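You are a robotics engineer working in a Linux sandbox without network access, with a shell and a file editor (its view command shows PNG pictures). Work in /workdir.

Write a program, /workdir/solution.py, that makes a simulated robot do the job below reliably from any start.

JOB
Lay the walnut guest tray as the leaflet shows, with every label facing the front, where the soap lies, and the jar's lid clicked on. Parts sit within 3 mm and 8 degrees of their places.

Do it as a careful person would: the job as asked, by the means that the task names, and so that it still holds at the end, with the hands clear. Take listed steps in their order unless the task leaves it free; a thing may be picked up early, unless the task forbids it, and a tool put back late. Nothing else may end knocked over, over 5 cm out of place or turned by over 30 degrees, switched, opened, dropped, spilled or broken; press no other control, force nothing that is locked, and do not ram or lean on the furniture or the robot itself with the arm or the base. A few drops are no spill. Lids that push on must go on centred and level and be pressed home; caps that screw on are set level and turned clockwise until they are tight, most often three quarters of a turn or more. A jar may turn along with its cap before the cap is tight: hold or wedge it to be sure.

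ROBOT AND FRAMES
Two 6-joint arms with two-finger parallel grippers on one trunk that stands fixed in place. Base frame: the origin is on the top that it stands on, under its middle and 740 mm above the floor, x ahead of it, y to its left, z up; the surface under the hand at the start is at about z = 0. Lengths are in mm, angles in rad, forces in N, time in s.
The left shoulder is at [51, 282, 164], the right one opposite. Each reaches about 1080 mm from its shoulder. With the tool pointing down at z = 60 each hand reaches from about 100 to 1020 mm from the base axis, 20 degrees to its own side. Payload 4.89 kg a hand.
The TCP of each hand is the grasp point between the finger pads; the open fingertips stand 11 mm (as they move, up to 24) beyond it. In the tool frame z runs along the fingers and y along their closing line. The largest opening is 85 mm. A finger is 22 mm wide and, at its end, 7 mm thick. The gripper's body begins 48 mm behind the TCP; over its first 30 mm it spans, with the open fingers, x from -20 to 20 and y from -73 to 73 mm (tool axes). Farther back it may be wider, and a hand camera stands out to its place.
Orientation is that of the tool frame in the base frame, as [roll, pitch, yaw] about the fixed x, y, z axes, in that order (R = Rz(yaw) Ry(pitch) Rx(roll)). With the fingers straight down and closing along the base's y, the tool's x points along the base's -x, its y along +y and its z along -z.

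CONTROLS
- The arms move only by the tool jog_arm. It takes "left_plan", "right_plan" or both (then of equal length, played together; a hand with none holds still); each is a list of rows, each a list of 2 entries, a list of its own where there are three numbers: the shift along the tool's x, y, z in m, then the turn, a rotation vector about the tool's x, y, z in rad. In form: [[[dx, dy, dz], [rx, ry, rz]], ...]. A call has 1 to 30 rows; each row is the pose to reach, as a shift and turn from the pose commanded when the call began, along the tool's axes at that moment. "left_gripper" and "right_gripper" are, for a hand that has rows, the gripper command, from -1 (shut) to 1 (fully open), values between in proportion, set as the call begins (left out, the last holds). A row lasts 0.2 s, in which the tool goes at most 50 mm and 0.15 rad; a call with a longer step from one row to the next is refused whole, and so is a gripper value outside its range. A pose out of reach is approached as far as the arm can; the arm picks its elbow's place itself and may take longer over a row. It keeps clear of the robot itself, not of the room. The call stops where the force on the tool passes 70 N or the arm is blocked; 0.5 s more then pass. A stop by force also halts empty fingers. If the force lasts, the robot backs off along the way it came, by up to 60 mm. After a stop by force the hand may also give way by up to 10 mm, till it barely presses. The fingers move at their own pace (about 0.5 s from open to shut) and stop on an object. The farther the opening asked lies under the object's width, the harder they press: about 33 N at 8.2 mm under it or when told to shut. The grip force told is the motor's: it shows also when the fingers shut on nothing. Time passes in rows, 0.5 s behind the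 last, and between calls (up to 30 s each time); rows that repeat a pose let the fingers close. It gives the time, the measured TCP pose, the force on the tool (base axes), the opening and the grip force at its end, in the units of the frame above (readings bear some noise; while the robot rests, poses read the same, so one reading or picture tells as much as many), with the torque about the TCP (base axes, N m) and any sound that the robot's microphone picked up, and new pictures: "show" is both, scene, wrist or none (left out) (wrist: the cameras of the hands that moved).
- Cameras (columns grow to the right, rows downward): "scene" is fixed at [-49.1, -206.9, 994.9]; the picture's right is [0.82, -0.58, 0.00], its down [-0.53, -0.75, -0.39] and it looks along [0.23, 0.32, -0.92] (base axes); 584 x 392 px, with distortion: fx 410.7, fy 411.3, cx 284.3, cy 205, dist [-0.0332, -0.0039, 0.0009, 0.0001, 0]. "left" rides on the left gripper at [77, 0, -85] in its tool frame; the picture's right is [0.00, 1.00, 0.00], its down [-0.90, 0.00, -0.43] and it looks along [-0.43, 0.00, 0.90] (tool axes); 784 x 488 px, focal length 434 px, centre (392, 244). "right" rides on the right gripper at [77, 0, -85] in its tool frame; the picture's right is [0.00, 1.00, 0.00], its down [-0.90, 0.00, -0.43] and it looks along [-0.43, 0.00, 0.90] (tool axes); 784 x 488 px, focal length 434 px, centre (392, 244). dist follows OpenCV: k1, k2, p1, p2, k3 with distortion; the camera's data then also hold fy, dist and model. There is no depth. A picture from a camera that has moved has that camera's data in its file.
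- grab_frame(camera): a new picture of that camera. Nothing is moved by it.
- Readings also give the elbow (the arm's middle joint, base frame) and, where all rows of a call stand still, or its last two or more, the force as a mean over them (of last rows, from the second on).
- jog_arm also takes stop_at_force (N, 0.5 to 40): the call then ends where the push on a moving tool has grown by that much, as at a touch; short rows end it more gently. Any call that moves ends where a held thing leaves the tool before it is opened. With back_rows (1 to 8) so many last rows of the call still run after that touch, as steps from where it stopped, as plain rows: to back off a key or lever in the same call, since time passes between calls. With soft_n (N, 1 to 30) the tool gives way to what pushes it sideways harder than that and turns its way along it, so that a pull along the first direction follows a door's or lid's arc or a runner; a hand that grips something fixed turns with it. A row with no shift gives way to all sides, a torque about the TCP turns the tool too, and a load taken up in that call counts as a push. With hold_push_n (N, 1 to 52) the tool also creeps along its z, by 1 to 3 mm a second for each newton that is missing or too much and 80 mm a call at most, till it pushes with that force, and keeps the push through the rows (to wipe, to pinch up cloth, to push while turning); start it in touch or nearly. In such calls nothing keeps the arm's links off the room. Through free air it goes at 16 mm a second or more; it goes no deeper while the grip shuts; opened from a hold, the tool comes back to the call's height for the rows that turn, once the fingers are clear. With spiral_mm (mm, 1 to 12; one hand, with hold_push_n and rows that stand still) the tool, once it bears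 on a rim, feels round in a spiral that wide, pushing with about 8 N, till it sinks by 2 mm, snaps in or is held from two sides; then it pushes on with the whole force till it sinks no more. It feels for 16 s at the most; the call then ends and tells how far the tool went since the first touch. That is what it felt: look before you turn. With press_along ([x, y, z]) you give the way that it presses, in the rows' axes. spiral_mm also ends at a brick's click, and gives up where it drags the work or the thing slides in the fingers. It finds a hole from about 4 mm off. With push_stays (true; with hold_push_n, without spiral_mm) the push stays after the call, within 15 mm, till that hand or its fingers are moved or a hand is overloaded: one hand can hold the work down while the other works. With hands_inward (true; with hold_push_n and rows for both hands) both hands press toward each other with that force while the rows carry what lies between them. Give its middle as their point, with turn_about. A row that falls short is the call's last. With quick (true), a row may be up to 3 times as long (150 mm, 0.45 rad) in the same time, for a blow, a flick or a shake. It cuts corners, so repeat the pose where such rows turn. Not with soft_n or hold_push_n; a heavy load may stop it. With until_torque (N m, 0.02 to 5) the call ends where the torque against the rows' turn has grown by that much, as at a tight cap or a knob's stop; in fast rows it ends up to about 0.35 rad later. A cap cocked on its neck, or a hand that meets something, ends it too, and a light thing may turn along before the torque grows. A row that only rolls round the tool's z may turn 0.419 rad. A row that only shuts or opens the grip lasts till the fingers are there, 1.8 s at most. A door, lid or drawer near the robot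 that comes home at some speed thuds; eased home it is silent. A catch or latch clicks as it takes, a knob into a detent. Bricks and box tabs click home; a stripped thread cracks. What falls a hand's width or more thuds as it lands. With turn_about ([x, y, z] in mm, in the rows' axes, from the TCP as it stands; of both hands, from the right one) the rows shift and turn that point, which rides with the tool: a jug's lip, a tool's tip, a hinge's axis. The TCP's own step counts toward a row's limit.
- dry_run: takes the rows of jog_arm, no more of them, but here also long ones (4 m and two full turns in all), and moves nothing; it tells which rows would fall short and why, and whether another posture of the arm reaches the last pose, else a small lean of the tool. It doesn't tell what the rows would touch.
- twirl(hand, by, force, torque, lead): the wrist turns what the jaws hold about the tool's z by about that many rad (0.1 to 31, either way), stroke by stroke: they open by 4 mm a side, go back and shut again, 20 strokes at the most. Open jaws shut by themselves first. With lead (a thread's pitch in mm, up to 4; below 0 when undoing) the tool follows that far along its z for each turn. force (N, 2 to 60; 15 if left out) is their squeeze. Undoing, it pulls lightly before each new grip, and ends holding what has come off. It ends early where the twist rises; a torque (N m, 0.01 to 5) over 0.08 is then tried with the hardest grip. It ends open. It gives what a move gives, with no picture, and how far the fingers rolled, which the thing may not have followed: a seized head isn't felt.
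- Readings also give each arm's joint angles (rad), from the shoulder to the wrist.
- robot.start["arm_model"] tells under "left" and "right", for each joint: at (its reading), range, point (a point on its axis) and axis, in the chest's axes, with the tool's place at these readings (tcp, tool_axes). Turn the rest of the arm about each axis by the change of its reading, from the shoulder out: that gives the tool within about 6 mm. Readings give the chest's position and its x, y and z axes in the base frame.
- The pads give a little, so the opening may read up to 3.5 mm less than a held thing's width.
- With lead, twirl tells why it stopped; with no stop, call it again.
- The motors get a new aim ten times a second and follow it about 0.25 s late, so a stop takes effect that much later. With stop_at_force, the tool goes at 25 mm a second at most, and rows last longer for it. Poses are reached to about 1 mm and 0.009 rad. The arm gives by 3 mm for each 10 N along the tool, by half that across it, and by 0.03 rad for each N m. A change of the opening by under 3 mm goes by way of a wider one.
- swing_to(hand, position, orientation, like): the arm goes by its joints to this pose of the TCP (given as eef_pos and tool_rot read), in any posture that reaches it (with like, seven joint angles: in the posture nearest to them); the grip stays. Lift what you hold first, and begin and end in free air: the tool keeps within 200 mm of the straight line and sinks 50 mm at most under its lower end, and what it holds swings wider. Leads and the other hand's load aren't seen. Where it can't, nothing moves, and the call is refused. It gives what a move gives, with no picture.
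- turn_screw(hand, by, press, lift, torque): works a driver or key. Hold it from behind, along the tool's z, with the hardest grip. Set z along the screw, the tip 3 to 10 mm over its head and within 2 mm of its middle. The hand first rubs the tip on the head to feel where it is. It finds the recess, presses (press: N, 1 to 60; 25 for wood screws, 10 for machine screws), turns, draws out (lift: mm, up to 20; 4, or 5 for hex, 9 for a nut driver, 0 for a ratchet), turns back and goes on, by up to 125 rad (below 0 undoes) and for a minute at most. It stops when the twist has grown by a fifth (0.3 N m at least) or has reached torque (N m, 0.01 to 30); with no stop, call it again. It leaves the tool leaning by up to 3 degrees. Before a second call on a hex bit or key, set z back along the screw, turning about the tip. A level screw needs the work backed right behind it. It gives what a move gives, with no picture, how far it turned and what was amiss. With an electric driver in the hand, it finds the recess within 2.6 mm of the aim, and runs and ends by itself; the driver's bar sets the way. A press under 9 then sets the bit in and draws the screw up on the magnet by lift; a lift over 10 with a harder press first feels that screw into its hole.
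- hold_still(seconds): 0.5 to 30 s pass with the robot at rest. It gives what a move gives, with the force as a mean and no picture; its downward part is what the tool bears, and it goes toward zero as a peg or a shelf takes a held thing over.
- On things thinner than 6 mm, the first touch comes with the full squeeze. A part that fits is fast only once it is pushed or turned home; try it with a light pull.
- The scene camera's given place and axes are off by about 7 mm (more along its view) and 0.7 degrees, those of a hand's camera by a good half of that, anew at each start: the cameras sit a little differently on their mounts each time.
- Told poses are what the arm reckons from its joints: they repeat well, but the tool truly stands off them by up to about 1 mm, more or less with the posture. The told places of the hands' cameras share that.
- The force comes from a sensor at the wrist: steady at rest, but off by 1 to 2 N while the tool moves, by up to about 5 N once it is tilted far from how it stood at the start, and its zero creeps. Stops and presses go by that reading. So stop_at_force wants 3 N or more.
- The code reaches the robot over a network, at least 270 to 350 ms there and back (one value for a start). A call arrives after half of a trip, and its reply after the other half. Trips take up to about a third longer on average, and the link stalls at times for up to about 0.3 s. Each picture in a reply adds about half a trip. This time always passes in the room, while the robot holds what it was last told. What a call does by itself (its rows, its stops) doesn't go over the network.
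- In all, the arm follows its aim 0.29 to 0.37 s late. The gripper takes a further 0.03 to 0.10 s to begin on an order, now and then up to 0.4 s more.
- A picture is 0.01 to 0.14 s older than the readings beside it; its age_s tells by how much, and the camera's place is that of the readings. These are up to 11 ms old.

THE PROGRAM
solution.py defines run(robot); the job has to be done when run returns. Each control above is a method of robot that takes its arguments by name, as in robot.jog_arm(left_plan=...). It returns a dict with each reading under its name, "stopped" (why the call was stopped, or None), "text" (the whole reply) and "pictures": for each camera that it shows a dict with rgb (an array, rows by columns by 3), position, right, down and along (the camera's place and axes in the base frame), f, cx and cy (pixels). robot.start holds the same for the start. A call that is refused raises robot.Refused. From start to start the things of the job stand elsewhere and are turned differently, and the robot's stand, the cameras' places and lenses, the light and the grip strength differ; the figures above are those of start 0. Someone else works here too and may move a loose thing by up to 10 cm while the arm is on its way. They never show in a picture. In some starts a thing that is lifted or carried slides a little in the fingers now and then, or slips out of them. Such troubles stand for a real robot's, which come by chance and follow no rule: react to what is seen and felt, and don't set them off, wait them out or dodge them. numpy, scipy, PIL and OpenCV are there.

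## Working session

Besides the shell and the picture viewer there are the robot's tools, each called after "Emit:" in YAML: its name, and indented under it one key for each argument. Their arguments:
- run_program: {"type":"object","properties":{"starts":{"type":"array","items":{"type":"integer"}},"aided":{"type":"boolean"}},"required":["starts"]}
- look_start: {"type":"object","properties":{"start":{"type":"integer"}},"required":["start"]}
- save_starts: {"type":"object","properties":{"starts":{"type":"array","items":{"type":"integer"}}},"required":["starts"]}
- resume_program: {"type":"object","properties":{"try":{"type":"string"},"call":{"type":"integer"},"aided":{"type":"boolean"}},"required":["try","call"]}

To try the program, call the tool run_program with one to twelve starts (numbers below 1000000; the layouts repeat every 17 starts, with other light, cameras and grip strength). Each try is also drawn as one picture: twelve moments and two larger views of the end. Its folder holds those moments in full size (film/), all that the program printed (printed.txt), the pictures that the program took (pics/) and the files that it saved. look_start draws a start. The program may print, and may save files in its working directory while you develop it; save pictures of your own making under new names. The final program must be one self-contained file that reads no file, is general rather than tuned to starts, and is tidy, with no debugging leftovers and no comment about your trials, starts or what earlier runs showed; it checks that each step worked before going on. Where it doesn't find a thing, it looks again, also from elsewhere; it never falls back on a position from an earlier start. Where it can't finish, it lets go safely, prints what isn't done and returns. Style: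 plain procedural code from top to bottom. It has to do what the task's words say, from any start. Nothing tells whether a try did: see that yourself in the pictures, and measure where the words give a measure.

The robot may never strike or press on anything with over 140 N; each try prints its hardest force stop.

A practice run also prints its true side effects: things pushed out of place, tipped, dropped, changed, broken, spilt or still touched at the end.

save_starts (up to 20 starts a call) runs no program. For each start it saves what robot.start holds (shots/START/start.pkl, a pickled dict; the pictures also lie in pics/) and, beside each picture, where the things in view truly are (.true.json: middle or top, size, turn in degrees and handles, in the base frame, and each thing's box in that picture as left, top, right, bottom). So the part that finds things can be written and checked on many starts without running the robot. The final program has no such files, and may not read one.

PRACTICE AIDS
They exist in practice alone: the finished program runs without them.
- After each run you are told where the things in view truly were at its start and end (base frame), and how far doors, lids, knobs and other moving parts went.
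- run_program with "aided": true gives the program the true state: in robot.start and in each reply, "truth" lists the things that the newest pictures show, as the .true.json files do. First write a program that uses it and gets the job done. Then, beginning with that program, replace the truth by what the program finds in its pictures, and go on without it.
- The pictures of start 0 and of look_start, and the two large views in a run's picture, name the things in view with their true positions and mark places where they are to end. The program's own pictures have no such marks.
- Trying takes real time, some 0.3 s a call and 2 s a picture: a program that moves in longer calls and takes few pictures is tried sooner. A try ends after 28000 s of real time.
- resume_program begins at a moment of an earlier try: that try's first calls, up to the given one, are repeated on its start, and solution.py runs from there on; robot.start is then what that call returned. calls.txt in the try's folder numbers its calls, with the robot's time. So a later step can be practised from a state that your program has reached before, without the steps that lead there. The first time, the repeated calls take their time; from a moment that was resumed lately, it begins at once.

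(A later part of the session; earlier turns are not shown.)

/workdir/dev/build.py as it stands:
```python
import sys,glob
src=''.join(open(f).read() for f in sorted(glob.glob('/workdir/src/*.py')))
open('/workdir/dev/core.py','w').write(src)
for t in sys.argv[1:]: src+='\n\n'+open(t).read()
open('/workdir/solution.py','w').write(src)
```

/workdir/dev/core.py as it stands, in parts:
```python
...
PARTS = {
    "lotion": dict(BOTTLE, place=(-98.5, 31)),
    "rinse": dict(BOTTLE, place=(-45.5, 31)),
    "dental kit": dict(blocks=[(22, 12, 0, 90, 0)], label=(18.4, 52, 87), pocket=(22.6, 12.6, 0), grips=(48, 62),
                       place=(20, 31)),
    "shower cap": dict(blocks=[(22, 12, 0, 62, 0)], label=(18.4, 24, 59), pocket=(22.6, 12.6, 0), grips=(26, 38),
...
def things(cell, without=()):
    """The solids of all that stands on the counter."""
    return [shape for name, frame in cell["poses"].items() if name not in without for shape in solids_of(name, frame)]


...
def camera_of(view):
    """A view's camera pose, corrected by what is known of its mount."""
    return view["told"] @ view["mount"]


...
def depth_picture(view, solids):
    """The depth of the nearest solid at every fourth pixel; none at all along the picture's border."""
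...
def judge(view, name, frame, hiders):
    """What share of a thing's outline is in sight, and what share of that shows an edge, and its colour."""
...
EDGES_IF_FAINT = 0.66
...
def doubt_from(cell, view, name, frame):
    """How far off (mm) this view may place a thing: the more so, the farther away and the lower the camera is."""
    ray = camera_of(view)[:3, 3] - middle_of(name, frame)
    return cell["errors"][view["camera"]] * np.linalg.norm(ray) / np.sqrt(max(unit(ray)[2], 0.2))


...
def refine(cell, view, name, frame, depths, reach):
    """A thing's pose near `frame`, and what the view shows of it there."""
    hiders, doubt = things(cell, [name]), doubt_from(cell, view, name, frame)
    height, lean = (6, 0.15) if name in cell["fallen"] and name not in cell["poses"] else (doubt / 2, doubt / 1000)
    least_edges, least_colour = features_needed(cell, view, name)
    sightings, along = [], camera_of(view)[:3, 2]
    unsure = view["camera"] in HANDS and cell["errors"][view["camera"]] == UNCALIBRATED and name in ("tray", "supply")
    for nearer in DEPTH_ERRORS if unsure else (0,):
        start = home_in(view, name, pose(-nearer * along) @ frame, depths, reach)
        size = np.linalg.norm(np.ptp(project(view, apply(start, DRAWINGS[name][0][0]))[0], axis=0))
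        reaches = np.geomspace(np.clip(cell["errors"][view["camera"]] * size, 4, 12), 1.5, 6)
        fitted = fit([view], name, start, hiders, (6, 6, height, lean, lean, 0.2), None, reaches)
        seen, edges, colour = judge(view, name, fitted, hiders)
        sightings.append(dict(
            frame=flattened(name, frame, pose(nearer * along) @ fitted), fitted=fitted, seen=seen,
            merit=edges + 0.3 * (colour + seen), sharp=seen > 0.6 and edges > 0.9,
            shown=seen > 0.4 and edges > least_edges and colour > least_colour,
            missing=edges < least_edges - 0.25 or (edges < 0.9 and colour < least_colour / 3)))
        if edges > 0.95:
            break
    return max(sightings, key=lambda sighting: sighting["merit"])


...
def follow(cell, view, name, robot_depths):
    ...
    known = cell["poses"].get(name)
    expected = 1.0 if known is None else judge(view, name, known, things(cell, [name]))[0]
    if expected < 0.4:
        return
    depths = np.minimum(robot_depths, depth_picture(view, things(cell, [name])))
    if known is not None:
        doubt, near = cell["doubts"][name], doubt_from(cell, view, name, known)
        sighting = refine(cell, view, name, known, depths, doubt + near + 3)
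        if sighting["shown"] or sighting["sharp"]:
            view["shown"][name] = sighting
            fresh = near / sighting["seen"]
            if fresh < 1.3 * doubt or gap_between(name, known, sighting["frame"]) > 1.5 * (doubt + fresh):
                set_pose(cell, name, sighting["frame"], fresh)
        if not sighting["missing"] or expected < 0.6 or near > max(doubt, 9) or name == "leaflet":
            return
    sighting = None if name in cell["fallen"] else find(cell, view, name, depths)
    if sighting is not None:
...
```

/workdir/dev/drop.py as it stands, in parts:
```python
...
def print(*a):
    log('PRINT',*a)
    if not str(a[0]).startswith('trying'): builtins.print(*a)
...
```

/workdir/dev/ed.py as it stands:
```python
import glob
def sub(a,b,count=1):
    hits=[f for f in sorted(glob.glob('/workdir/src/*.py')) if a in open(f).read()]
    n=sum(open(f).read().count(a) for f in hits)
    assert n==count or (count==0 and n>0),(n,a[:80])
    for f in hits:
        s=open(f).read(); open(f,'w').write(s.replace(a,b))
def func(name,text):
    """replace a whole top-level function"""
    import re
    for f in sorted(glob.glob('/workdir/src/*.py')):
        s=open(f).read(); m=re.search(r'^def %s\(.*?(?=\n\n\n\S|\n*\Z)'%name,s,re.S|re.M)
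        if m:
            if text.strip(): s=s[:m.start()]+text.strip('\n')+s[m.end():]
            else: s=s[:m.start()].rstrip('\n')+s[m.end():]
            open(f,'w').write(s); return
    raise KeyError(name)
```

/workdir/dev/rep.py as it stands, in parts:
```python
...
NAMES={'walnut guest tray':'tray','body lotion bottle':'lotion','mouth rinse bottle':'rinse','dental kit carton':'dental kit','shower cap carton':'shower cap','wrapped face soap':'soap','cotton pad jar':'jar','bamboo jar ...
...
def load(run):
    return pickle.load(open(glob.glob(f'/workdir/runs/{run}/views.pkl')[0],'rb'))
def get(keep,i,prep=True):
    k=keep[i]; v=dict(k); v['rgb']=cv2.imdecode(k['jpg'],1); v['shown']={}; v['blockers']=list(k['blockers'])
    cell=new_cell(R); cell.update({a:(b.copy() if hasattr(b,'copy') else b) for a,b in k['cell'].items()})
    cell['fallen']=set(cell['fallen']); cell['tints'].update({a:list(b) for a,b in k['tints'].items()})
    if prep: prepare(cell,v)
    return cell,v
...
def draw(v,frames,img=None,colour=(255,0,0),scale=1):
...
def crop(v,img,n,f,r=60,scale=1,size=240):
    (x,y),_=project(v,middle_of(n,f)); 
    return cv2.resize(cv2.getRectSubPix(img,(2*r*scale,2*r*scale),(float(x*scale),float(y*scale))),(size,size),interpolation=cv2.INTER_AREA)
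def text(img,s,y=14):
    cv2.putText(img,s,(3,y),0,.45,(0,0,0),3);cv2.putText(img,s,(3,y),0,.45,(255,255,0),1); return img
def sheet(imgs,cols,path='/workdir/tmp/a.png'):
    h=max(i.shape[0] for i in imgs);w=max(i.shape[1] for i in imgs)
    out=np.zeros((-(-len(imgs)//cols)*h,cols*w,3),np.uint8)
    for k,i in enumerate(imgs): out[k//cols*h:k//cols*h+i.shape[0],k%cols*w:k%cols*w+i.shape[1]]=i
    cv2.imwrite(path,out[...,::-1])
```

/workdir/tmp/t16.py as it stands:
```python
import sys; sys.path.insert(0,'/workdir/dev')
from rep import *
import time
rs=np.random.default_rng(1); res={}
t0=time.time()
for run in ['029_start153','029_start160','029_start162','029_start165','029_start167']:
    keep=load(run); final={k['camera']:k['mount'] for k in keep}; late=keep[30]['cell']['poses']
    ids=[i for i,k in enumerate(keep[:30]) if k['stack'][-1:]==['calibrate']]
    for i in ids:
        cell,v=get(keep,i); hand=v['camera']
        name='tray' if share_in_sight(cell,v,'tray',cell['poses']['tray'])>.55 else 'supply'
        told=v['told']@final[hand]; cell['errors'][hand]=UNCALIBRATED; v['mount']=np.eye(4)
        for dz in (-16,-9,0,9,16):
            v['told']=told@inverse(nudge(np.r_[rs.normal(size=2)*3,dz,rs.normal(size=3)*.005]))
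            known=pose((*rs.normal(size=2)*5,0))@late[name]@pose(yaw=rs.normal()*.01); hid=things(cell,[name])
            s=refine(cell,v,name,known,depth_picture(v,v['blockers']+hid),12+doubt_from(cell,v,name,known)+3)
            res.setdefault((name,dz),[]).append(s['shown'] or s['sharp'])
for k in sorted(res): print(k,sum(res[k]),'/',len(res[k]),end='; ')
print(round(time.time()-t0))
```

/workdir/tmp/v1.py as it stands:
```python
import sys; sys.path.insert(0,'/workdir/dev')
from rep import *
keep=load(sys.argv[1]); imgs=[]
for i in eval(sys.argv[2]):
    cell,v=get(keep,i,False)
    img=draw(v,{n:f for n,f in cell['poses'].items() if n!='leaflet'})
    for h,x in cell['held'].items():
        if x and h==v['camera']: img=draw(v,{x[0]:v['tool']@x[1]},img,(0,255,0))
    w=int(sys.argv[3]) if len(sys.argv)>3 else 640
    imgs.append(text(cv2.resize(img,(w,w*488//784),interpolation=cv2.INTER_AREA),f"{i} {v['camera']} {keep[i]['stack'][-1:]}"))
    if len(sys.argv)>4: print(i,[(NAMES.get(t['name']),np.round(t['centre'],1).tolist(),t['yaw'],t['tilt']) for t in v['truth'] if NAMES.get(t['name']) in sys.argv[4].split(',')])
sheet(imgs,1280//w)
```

```bash
cd /workdir && cat > tmp/t19.py <<'EOF'
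import sys; sys.path.insert(0,'/workdir/dev')
from rep import *
imgs=[]
for spec in sys.argv[1:]:
    run,name,ids=spec.split(':'); keep=load(run)
    for i in eval(ids):
        cell,v=get(keep,i); known=cell['poses'].get(name); hid=things(cell,[name])
        if known is None: continue
        doubt, near = cell["doubts"][name], doubt_from(cell, v, name, known)
        s=refine(cell,v,name,known,depth_picture(v,v['blockers']+hid),doubt+near+3)
        t=[(t['centre'],t['yaw'],t['tilt']) for t in v['truth'] if NAMES.get(t['name'])==name]
        print(run[-3:],i,name,round(doubt,1),round(near,1),known[:3,3],s['fitted'][:3,3],np.array(judge(v,name,known,hid)),np.array(judge(v,name,s['fitted'],hid)),t)
        im=draw(v,{name:known},scale=2); im=draw(v,{name:s['fitted']},im,(0,0,255),2); d=np.linalg.norm(camera_of(v)[:3,3]-known[:3,3])
        imgs.append(text(crop(v,im,name,known,int(434*60/d),2,256),f'{run[-3:]} {i}'))
sheet(imgs,5)
EOF
python tmp/t19.py "036_start183:lid:[64,65,66,71,72]" "036_start176:soap:[51,52,53,73]" "036_start154:soap:[65]"
```

```text
183 64 lid 0.9 1.0 [125.05  39.3    4.  ] [125.72  39.87   4.  ] [1.   0.67 0.97] [1.   0.76 0.95] [([126.0, 40.0, 13.0], -90.0, 0)]
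183 65 lid 0.9 1.0 [125.05  39.3    4.  ] [125.01  39.72   3.96] [1.   0.76 0.84] [1.   0.73 0.76] [([126.0, 40.0, 13.0], -90.0, 0)]
183 71 lid 1.0 1.0 [125.18  39.65   4.  ] [126.17  39.53   4.17] [1.   0.5  0.92] [1.   0.81 0.95] [([126.0, 40.0, 13.0], -90.0, 0)]
183 72 lid 1.0 0.7 [126.17  39.53   4.  ] [130.22  34.86   4.  ] [1. 0. 0.] [1. 0. 0.] [([192.0, 38.0, 13.0], -95.0, 0)]
176 51 soap 1.0 0.9 [129.68 272.5    4.  ] [129.8  271.82   4.17] [1.   0.63 0.98] [1.   0.77 1.  ] [([129.0, 271.0, 19.0], -94.0, 0)]
176 52 soap 1.0 0.9 [129.68 272.5    4.  ] [130.34 272.01   4.28] [1.   0.5  0.68] [1.   0.79 0.7 ] [([129.0, 271.0, 19.0], -94.0, 0)]
176 73 soap 0.9 0.7 [-70.51 183.57  18.  ] [-65.53 184.29  18.01] [1.   0.07 0.  ] [1.   0.1  0.12] [([-7.0, 199.0, 18.0], 137.0, 90)]
154 65 soap 1.0 0.7 [286.16 -54.44   0.  ] [293.17 -60.49   0.  ] [1.   0.01 0.02] [1.   0.18 0.02] [([341.0, -76.0, 15.0], -60.0, 0)]
```

View /workdir/tmp/a.png

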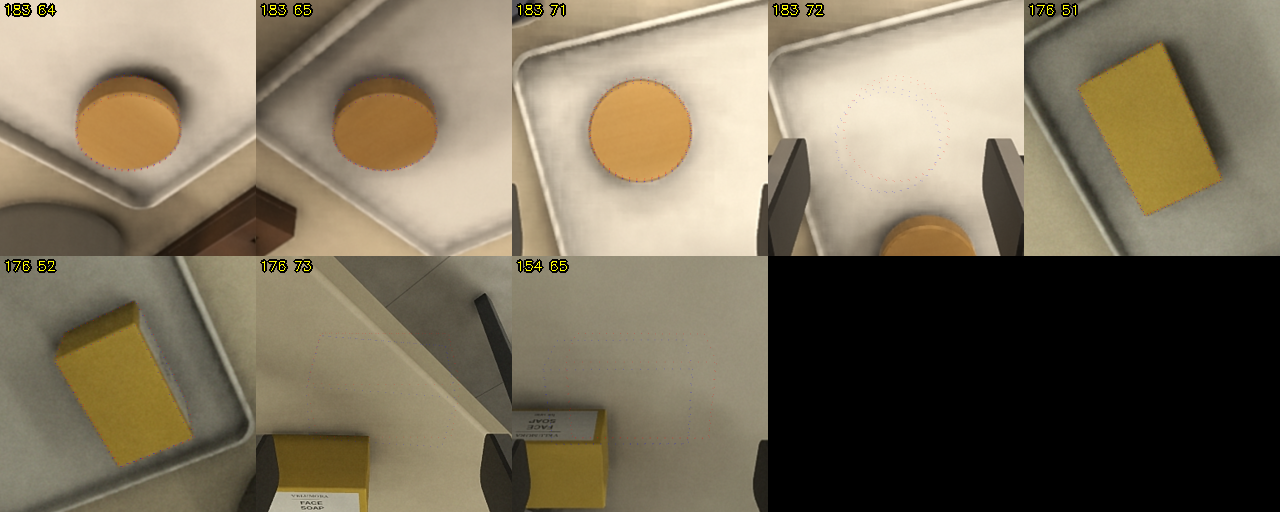

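```bash
cd /workdir && python - <<'EOF'
import sys; sys.path.insert(0,'dev')
from ed import *
sub('''            merit=edges + 0.3 * (colour + seen), sharp=seen > 0.6 and edges > 0.9,
            shown=seen > 0.4 and edges > least_edges and colour > least_colour,
''','''            merit=edges + 0.3 * (colour + seen), shown=seen > 0.4 and edges > least_edges and colour > least_colour,
            tracked=seen > 0.6 and edges > (EDGES_IF_FAINT if name in PARTS and colour > 0.6 else 0.9),
''')
sub('''sighting["sharp"]''','''sighting["tracked"]''')
EOF
sed -i "s/s\['sharp'\]/s['tracked']/" tmp/t16.py; python dev/build.py dev/watch.py; sed -n '/plan_move lid/,$p' runs/036_start176/log.txt | cut -c1-150 | grep -v calibrate | head -50; python tmp/v1.py 036_start176 "[102,103]" 640 lid
```

```text
 plan_move lid -> ('lid', 'right', 1.64, 'tilt', 0.3, '') | call 464 clock 1154.7 cpu 2
      view 97  r ['examine'] suli
      view 98  r ['examine'] su
      view 99  r ['examine'] li
 examine lid right ->  | call 474 clock 1182.1 cpu 3
 plan_move lid -> ('lid', 'right', 1.64, 'tilt', 0.3, '') | call 474 clock 1182.1 cpu 2
      view 100  r ['take'] li
      view 101  r ['take'] li
 take ->  | call 487 clock 1208.0 cpu 0
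      view 102  r ['put_in_place'] li held[-0.1 -0.4 -0. ]
      view 103  r ['put_in_place']  held[-0.  0.  0.]UNSEEN
PRINT trying again: the lid does not show between the fingers
  ! 497 1238.5 ['stopped in row 19 (right hand): the held thing left the tool; the commanded pose is now the measured one']
  LOSE lid [-12.44 164.93 117.93]
PRINT while recovering: the lid slipped out of the fingers
 recover ->  | call 497 clock 1238.5 cpu 0
      view 104  r [] su
      view 105  r [] 
      view 106  r [] 
      view 107  r [] su
 plan_move lid -> ('lid', 'left', 1.75, 'tilt', 0.3, '') | call 510 clock 1271.5 cpu 2
      view 108  l ['examine'] suli
      view 109  l ['examine'] li
 examine lid left ->  | call 520 clock 1315.8 cpu 3
 plan_move lid -> ('lid', 'left', 1.75, 'tilt', 0.3, '') | call 520 clock 1315.8 cpu 2
      view 110  l ['take'] li
      view 111  l ['take'] li
  ! 533 1341.2 ["left hand out of reach, approached as far as the arm can: row 1 (row 1: the arm would meet the robot's body; short by 9.0 mm and 0.0 
     joints (array([ 1.38, -0.04,  2.69,  2.94,  1.57, -0.01]), array([ 1.38, -0.04,  2.69,  2.94,  1.57, -0.01]))
 take ->  | call 533 clock 1341.2 cpu 0
  ! 534 1342.4 ["left hand out of reach, approached as far as the arm can: row 1 (row 1: the arm would meet the robot's body; short by 10.0 mm and 0.0
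     joints (array([ 1.38, -0.04,  2.69,  2.94,  1.57, -0.01]), array([ 1.38, -0.04,  2.69,  2.94,  1.57, -0.01]))
  ! 535 1343.6 ["left hand out of reach, approached as far as the arm can: row 1 (row 1: the arm would meet the robot's body; short by 11.0 mm and 0.0
     joints (array([ 1.38, -0.04,  2.69,  2.94,  1.57, -0.01]), array([ 1.38, -0.04,  2.69,  2.94,  1.57, -0.01]))
  ! 536 1344.8 ["left hand out of reach, approached as far as the arm can: row 1 (row 1: the arm would meet the robot's body; short by 7.0 mm and 0.05
     joints (array([ 1.38, -0.04,  2.69,  2.94,  1.57, -0.01]), array([ 1.38, -0.04,  2.69,  2.94,  1.57, -0.01]))
  ! 537 1346.0 ["left hand out of reach, approached as far as the arm can: row 1 (row 1: the arm would meet the robot's body; short by 10.0 mm and 0.0
     joints (array([ 1.38, -0.04,  2.69,  2.94,  1.57, -0.01]), array([ 1.38, -0.04,  2.69,  2.94,  1.57, -0.01]))
  ! 538 1347.2 ["left hand out of reach, approached as far as the arm can: row 1 (row 1: the arm would meet the robot's body; short by 11.0 mm and 0.0
     joints (array([ 1.38, -0.04,  2.69,  2.94,  1.57, -0.01]), array([ 1.38, -0.04,  2.69,  2.94,  1.57, -0.01]))
  ! 539 1348.4 ["left hand out of reach, approached as far as the arm can: row 1 (row 1: the arm would meet the robot's body; short by 8.0 mm and 0.05
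     joints (array([ 1.38, -0.04,  2.69,  2.94,  1.57, -0.01]), array([ 1.38, -0.04,  2.69,  2.94,  1.57, -0.01]))
  ! 540 1349.6 ["left hand out of reach, approached as far as the arm can: row 1 (row 1: the arm would meet the robot's body; short by 7.0 mm and 0.05
     joints (array([ 1.38, -0.04,  2.69,  2.94,  1.57, -0.01]), array([ 1.38, -0.04,  2.69,  2.94,  1.57, -0.01]))
  ! 541 1350.8 ["left hand out of reach, approached as far as the arm can: row 1 (row 1: the arm would meet the robot's body; short by 7.0 mm and 0.05
     joints (array([ 1.38, -0.04,  2.69,  2.94,  1.57, -0.01]), array([ 1.38, -0.04,  2.69,  2.94,  1.57, -0.01]))
  ! 542 1352.0 ["left hand out of reach, approached as far as the arm can: row 1 (row 1: the arm would meet the robot's body; short by 7.0 mm and 0.05
     joints (array([ 1.38, -0.04,  2.69,  2.94,  1.57, -0.01]), array([ 1.38, -0.04,  2.69,  2.94,  1.57, -0.01]))
  ! 543 1353.1 ["left hand out of reach, approached as far as the arm can: row 1 (row 1: the arm would meet the robot's body; short by 7.0 mm and 0.05
     joints (array([ 1.38, -0.04,  2.69,  2.94,  1.57, -0.01]), array([ 1.38, -0.04,  2.69,  2.94,  1.57, -0.01]))
102 [('lid', [100.0, -152.0, 157.0], 0.0, 1)]
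103 [('lid', [100.0, -152.0, 66.0], -1.0, 0)]
```

View /workdir/tmp/a.png

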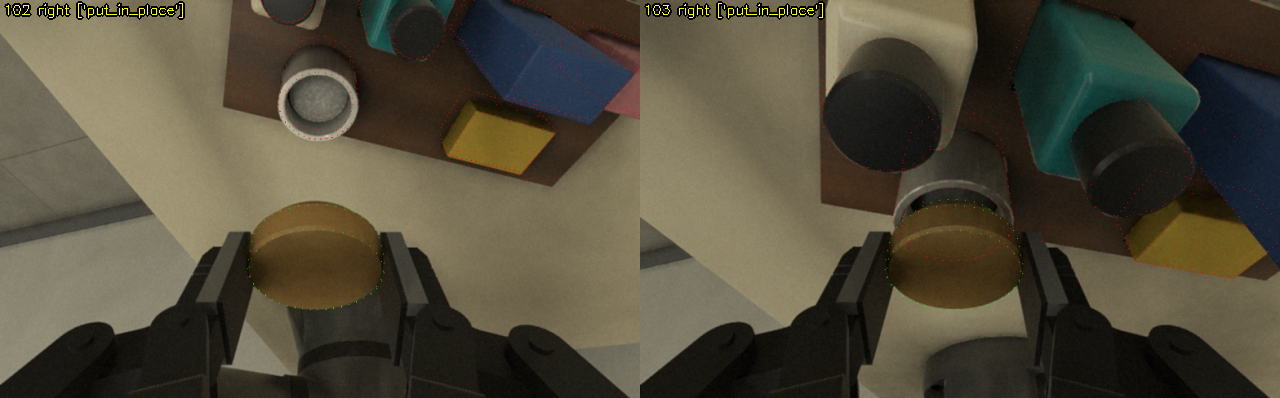

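```bash
cd /workdir && ls && ls src dev && wc -l src/*.py && cat src/a_model.py
```

```text
dev
log.txt
pics
runs
shots
solution.py
src
start0
tmp
dev:
__pycache__
aided1.py
build.py
collect.py
core.py
data.py
dig.sh
dig2.sh
digest.py
drop.py
ed.py
flip.py
kin.py
probe.py
probe2.py
rep.py
sim.py
spy.py
topdown.py
watch.py

src:
a_model.py
b_motion.py
c_camera.py
d_see.py
e_find.py
f_search.py
g_plan.py
h_handle.py
   298 src/a_model.py
   253 src/b_motion.py
   145 src/c_camera.py
   188 src/d_see.py
   402 src/e_find.py
   230 src/f_search.py
   169 src/g_plan.py
   312 src/h_handle.py
  1997 total
"""Lay the walnut guest tray as its leaflet shows.

Lengths are in mm, angles in rad unless named otherwise, and poses are 4 x 4 matrices.  A part's
frame has its origin under the middle of its foot, z up and the label facing -y.  The guest tray's
frame has its front, where the soap lies, at -y.  `cell` is a dict of all that is known so far.
"""
import itertools
import re

import cv2
import numpy as np
from scipy.spatial.transform import Rotation

# ---------------------------------------------------------------------------------- the things

TRAY_TOP, POCKET_FLOOR = 21.0, 6.0
SUPPLY_TOP, SUPPLY_FLOOR = 14.0, 4.0
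JAR_HEIGHT, JAR_MOUTH = 46.0, 19.2
LID_PLUG = 7.0

# A block is (half x, half y, bottom, top, corner radius) and a label (half width, bottom, top).  A part's
# pocket (half x, half y, corner radius) lies at its place in the tray; grips are heights of the fingertips.
BOTTLE = dict(blocks=[(15, 15, 0, 66, 3.0), (10.5, 10.5, 66, 82, 10.5)], label=(11.3, 22.5, 58),
              pocket=(15.6, 15.6, 0), grips=(36, 46))
PARTS = {
    "lotion": dict(BOTTLE, place=(-98.5, 31)),
    "rinse": dict(BOTTLE, place=(-45.5, 31)),
    "dental kit": dict(blocks=[(22, 12, 0, 90, 0)], label=(18.4, 52, 87), pocket=(22.6, 12.6, 0), grips=(48, 62),
                       place=(20, 31)),
    "shower cap": dict(blocks=[(22, 12, 0, 62, 0)], label=(18.4, 24, 59), pocket=(22.6, 12.6, 0), grips=(26, 38),
                       place=(90, 31)),
    "soap": dict(blocks=[(29, 18, 0, 30, 0)], label=(25.4, 1, 27), pocket=(29.6, 18.6, 0), grips=(7, 18),
                 place=(55, -31)),
    "jar": dict(blocks=[(22.5, 22.5, 0, JAR_HEIGHT, 22.5)], pocket=(23.1, 23.1, 23.1), grips=(8, 19, 28), place=(-71, -28)),
    "lid": dict(blocks=[(22.5, 22.5, LID_PLUG, 17, 22.5), (18.5, 18.5, 0, LID_PLUG, 18.5)], grips=(3, 11)),
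}
THINGS = ("leaflet", "tray", "supply", "rinse", "dental kit", "shower cap", "soap", "lid", "lotion", "jar")
TRAY_BLOCK = (128, 61, 0, TRAY_TOP, 0)
SUPPLY_HALF = (150, 80)
LEAFLET_HALF, LEAFLET_LENGTH, LEAFLET_TOP = 210, 302, 265

# ---------------------------------------------------------------------------------- the robot

HANDS = ("left", "right")
MIRROR = {"left": np.array([1, -1, 1, 1.0]), "right": np.ones(4)}
SHOULDER = np.array([60, -420, 164.0])
UPPER_ARM, FOREARM, SIDEWAYS, WRIST, TOOL = 425, 392, 134, 100, 242
JOINT_LOW = np.array([-2.85, -1.55, 0.55, 0.15, 0.35, -2.98])
JOINT_HIGH = np.array([2.85, 1.85, 2.75, 4.65, 2.79, 2.98])
JOINT_SWEEP = np.array([550, 550, 450, 280, 280, 100.0])
UPRIGHT = np.array([0.0, -0.3, 0.9, 0.6, np.pi / 2, 0.0])
LEANING_BACK = np.array([0.0, -0.5, 1.1, 0.6, np.pi / 2, 0.0])
FULL_OPENING = 85.0
PAD_MIDDLE = 8.0
FAR = 40.0
BETWEEN_ARMS, WITHIN_ARM = 38.0, 26.0
HOUSING = 88.0
LEAST_REACH = 85.0
ROOM_PADDING = np.array([28, 38, 25, 25, 12, 8, 8, 0, 0.0])


class Trouble(Exception):
    """A step did not work."""


def pose(place=(0, 0, 0), yaw=0.0, pitch=0.0, roll=0.0):
    """Poses from places and angles about z, y and x; the arguments broadcast."""
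    place = np.asarray(place, float)
    angles = np.stack(np.broadcast_arrays(roll, pitch, yaw, place[..., 0])[:3], -1)
    out = np.zeros(angles.shape[:-1] + (4, 4))
    out[..., :3, :3] = Rotation.from_euler("xyz", angles.reshape(-1, 3)).as_matrix().reshape(out[..., :3, :3].shape)
    out[..., :3, 3] = place
    out[..., 3, 3] = 1
    return out


def nudge(change):
    """The pose of a shift followed by a rotation vector."""
    out = pose(change[:3])
    out[:3, :3] = Rotation.from_rotvec(change[3:]).as_matrix()
    return out


def change_of(frame):
    """The shift and rotation vector of a pose."""
    return np.r_[frame[:3, 3], Rotation.from_matrix(frame[:3, :3]).as_rotvec()]


def inverse(frame):
    return np.linalg.inv(frame)


def apply(frame, points):
    return np.asarray(points, float) @ np.swapaxes(frame[..., :3, :3], -1, -2) + (
        frame[..., None, :3, 3] if frame.ndim > 2 else frame[:3, 3])


def raised(frame, height):
    return pose((0, 0, height)) @ frame


def yaw_of(frame):
    return np.arctan2(frame[1, 0], frame[0, 0])


def unit(vectors):
    return vectors / np.maximum(np.linalg.norm(vectors, axis=-1, keepdims=True), 1e-9)


DOWN = pose(pitch=np.pi)
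LEAFLET_FACE = pose((0, -21, 134.5), roll=np.pi / 3)


def links(hand, joints):
    """The tool's poses and the arm's capsules (start, end, radius) for rows of joint angles."""
    q = np.atleast_2d(joints).T
    turret = pose(SHOULDER, yaw=q[0])
    upper = turret @ pose((0, 138, 0), pitch=q[1])
    fore = upper @ pose((0, -131, UPPER_ARM), pitch=q[2])
    wrist = fore @ pose((0, 127, FOREARM), pitch=-q[3])
    tool = wrist @ pose((WRIST, 0, 0), roll=np.pi / 2 - q[4]) @ pose((0, 0, -TOOL), yaw=-q[5]) @ DOWN
    mirror = MIRROR[hand]
    capsules = [(apply(link, [a])[:, 0] * mirror[:3], apply(link, [b])[:, 0] * mirror[:3], radius)
                for link, a, b, radius in (
                    (upper, (0, -100, 0), (0, 20, 0), 60), (upper, (0, 0, 0), (0, 0, 400), 50),
                    (fore, (0, 0, 0), (0, 150, 0), 60), (fore, (0, 0, 10), (0, 0, 390), 40),
                    (wrist, (0, -147, 0), (0, 0, 0), 42), (wrist, (-18, 0, 0), (100, 0, 0), 42),
                    (tool, (0, 0, -262), (0, 0, -135), 41))]
    return tool * mirror * mirror[:, None], capsules


def solve(hand, tools):
    """Joint angles for tool poses, and which of these are within the arm's range."""
    mirror = MIRROR[hand]
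    tools = np.reshape(tools, (-1, 4, 4)) * mirror * mirror[:, None]
    wrist = tools[:, :3, 3] - TOOL * tools[:, :3, 2] - SHOULDER
    radius = np.maximum(np.hypot(wrist[:, 0], wrist[:, 1]), SIDEWAYS)
    turret = np.arctan2(wrist[:, 1], wrist[:, 0]) - np.arcsin(SIDEWAYS / radius)
    rest = pose(yaw=-turret) @ tools @ DOWN
    pitch, roll = np.arctan2(rest[:, 0, 2], rest[:, 2, 2]), -np.arcsin(np.clip(rest[:, 1, 2], -1, 1))
    spin = inverse(pose(pitch=pitch, roll=roll)) @ rest
    out = np.sqrt(radius ** 2 - SIDEWAYS ** 2) - WRIST * np.cos(pitch)
    up = wrist[:, 2] + WRIST * np.sin(pitch)
    elbow = np.arccos(np.clip((out ** 2 + up ** 2 - UPPER_ARM ** 2 - FOREARM ** 2) / (2 * UPPER_ARM * FOREARM), -1, 1))
    lean = np.arctan2(out, up) - np.arctan2(FOREARM * np.sin(elbow), UPPER_ARM + FOREARM * np.cos(elbow))
    joints = np.stack([turret, lean, elbow, lean + elbow - pitch, np.pi / 2 - roll,
                       -np.arctan2(spin[:, 1, 0], spin[:, 0, 0])], 1)
    return joints, (radius > np.hypot(SIDEWAYS, LEAST_REACH)) & (joints > JOINT_LOW).all(1) & (joints < JOINT_HIGH).all(1)


def tip_reach(opening):
    """How far the fingertips stand beyond the TCP."""
    return np.sqrt(57.15 ** 2 - (opening / 2 - 5) ** 2) - 32.1


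def hand_balls(opening):
    """The gripper with its camera as balls (x, y, z, radius) in the tool frame."""
    side, tip = opening / 2, tip_reach(opening)
    crank = np.radians(39 - 46 * opening / FULL_OPENING)
    outer = np.linspace((side + 25, tip - 46), (30.6 + 33 * np.cos(crank), -83.5 + 33 * np.sin(crank)), 4)
    inner = np.linspace((side + 8, tip - 42), (12.7, -77), 4)
    finger = [(x, side + 3.5, tip - 3, 3.5) for x in (-8, 0, 8)]
    finger += [(x, side + 6.5, tip - back, 6.5) for x in (-5, 5) for back in (11, 20, 29)]
    finger += [(x, y, z, 9) for x in (-8, 8) for y, z in outer]
    finger += [(x, y, z, 7) for x in (-13, 0, 13) for y, z in inner]
    finger += [(0, 12, -68, 20), (0, 24, -84, 20), (-43, 8, -98, 17), (-43, 8, -113, 17)]
    ring = [(27 * np.cos(a), 27 * np.sin(a), -114, 12) for a in np.arange(8) * np.pi / 4]
    return np.vstack([finger, np.multiply(finger, (1, -1, 1, 1)), ring, [(82, 0, -100, 20), (53, 0, -115, 10)]])


# ---------------------------------------------------------------------------------- the room

def solid(frame, block, swell=0.0):
    """A box with round upright edges, as (pose of its middle, half sizes, corner radius, swell)."""
    half_x, half_y, bottom, top, corner = block
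    return frame @ pose((0, 0, (bottom + top) / 2)), np.array([half_x, half_y, (top - bottom) / 2]), corner, swell


def rod(start, end, radius):
    along = np.subtract(end, start)
    frame = pose(start, np.arctan2(along[1], along[0]), np.arctan2(np.hypot(along[0], along[1]), along[2]))
    return solid(frame, (0, 0, 0, np.linalg.norm(along), 0), radius)


MAST = [solid(pose(), (50, 50, 0, 45, 50)), solid(pose(), (43, 43, 45, 86, 43)),
        solid(pose((-10, 0, 0)), (86, 26, 85, 107, 6)), solid(pose((-79, 0, 0)), (35, 35, 85, 120, 35)),
        rod((0, 0, 107), (-150, 0, 770), 17), solid(pose((-150, 0, 0)), (70, 90, 740, 900, 0))]
PEDESTALS = {hand: [solid(pose(SHOULDER * MIRROR[hand][:3] * (1, 1, 0)), block)
                    for block in ((76, 76, 0, 60, 76), (63, 63, 60, 235, 63))] for hand in HANDS}
ENVELOPE = [solid(pose((x, y, 0)), (half_x, half_y, 0, 2000, 0)) for x, y, half_x, half_y in (
    (740, 0, 100, 900), (-430, 0, 100, 900), (0, 845, 900, 100), (0, -845, 900, 100))]


def solids_of(name, frame):
    if name in PARTS:
        return [solid(frame, block) for block in PARTS[name]["blocks"]]
    if name == "tray":
        return [solid(frame, TRAY_BLOCK)]
    if name == "leaflet":
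        return [solid(frame @ LEAFLET_FACE, (LEAFLET_HALF, LEAFLET_LENGTH / 2, -10, 0, 0), 6),
                solid(frame @ pose((0, 60, 0)), (LEAFLET_HALF, 40, 0, 200, 0)),
                solid(frame @ pose((0, 75, 0)), (LEAFLET_HALF, 25, 0, LEAFLET_TOP, 0))]
    x, y = SUPPLY_HALF
    return [solid(frame, (x, y, 0, SUPPLY_FLOOR, 10))] + [
        solid(frame @ pose((side * a, side * b, 0)), (c, d, 0, SUPPLY_TOP, 0))
        for side in (-1, 1) for a, b, c, d in ((x - 2.5, 0, 2.5, y), (0, y - 2.5, x, 2.5))]


def arm_solids(hand, joints):
    tool, capsules = links(hand, joints)
    return [rod(a[0], b[0], radius) for a, b, radius in capsules] + [
        solid(tool[0], (20, 75, -104, 24, 0)), solid(tool[0] @ pose((22, 0, 0)), (80, 20, -125, -82, 0))]


def other_hand(hand):
    return HANDS[hand == "left"]


def things(cell, without=()):
    """The solids of all that stands on the counter."""
    return [shape for name, frame in cell["poses"].items() if name not in without for shape in solids_of(name, frame)]


def widened(cell, name):
    """A thing's solids, the wider the more its pose is in doubt."""
    return [(frame, half + max(cell["doubts"][name] - 2, 0) * np.sqrt(1.0001 - frame[2, :3] ** 2), corner, swell)
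            for frame, half, corner, swell in solids_of(name, cell["poses"][name])]


def room_of(cell, without=()):
    """The solids that an arm keeps clear of."""
    return ENVELOPE + [shape for name in cell["poses"] if name not in without for shape in widened(cell, name)]


def distance(points, solids, beyond=FAR):
    """The signed distance of points from the nearest solid, told no farther than `beyond`."""
    flat = points.reshape(-1, 3)
    out = np.full(len(flat), float(beyond))
    for frame, half, corner, swell in solids:
        span = np.abs(frame[:3, :3]) @ half + swell + beyond
        near = np.flatnonzero(np.abs(flat[:, 2] - frame[2, 3]) < span[2])
        near = near[(np.abs(flat[near, :2] - frame[:2, 3]) < span[:2]).all(1)]
        x, y, z = (np.abs((flat[near] - frame[:3, 3]) @ frame[:3, :3]) - half + (corner, corner, 0)).T
        side = np.hypot(np.maximum(x, 0), np.maximum(y, 0)) + np.minimum(np.maximum(x, y), 0) - corner
        gap = np.hypot(np.maximum(side, 0), np.maximum(z, 0)) + np.minimum(np.maximum(side, z), 0) - swell
        out[near] = np.minimum(out[near], gap)
    return out.reshape(points.shape[:-1])


def hull_points(name):
    """Points on a part's upright edges and sides."""
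    points = []
    for half_x, half_y, bottom, top, corner in PARTS[name]["blocks"]:
        ring = ([(corner * np.cos(a), corner * np.sin(a)) for a in np.arange(8) * np.pi / 4] if corner == half_x else
                list(itertools.product((-half_x, 0, half_x), (-half_y, 0, half_y))))
        points += [(x, y, z) for x, y in ring for z in np.linspace(bottom, top, 2 + int((top - bottom) / 25))]
    return np.array(points)


def arm_balls(hand, joints, opening, load=None):
    """An arm with its hand and load as balls: centres for each posture, radii and link numbers."""
    tool, capsules = links(hand, joints)
    centres = [np.linspace(a, b, 2 + int(np.linalg.norm(b[0] - a[0]) / radius * 1.5), axis=1) for a, b, radius in capsules]
    radii = [np.full(chain.shape[1], radius) for chain, (_, _, radius) in zip(centres, capsules)]
    balls, load = hand_balls(opening), np.zeros((0, 3)) if load is None else load
    centres += [apply(tool, balls[:, :3]), apply(tool, load)]
    radii += [balls[:, 3], np.zeros(len(load))]
    return np.hstack(centres), np.hstack(radii), np.repeat(np.arange(9), [len(sizes) for sizes in radii])


def gap_between_arms(hand, balls, other_joints):
    centres, radii, _ = balls
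    return (distance(centres, arm_solids(other_hand(hand), other_joints), 130) - radii).min(1) - BETWEEN_ARMS


def clearance(hand, joints, opening, room, load=None, floor=0.0, other_joints=None):
    """For each posture, the least gap to the room, the robot itself, the arm's dead centre and the other arm."""
    balls = centres, radii, link = arm_balls(hand, joints, opening, load)
    over_counter = (link > 1) | (np.cumsum(link == 1) > 2)
    _, lean, elbow, wrist = np.atleast_2d(joints).T[:4, :, None]
    reach = UPPER_ARM * np.sin(lean) + FOREARM * np.sin(lean + elbow) + WRIST * np.cos(lean + elbow - wrist)
    gaps = [np.minimum(reach - LEAST_REACH, FAR)]
    for solids, chosen, padding in (
            (room, over_counter, ROOM_PADDING[link]), (MAST, link >= 0, 5 * (link < 7)),
            (PEDESTALS[hand], link > 1, 18 * (link < 8)), (PEDESTALS[other_hand(hand)], link > 1, BETWEEN_ARMS)):
        sizes = (radii + padding)[chosen]
        gaps.append(distance(centres[:, chosen], solids, FAR + sizes.max()) - sizes)
    gaps.append((centres[..., 2] - radii)[:, link > 6] - floor)
    capsules = links(hand, joints)[1]
    for index, first in ((0, 4), (1, 4), (3, 6)):
        a, b, radius = capsules[index]
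        offset, axis = centres[:, link >= first] - a[:, None], (b - a)[:, None]
        along = np.clip((offset * axis).sum(-1) / (axis * axis).sum(-1), 0, 1)
        sizes = np.where(link == 8, ROOM_PADDING[max(index, 1)], radii + WITHIN_ARM)[link >= first]
        gaps.append(np.linalg.norm(offset - along[..., None] * axis, axis=-1) - sizes - radius)
    if other_joints is not None:
        gaps.append(gap_between_arms(hand, balls, other_joints)[:, None])
    return np.hstack(gaps).min(1)
```

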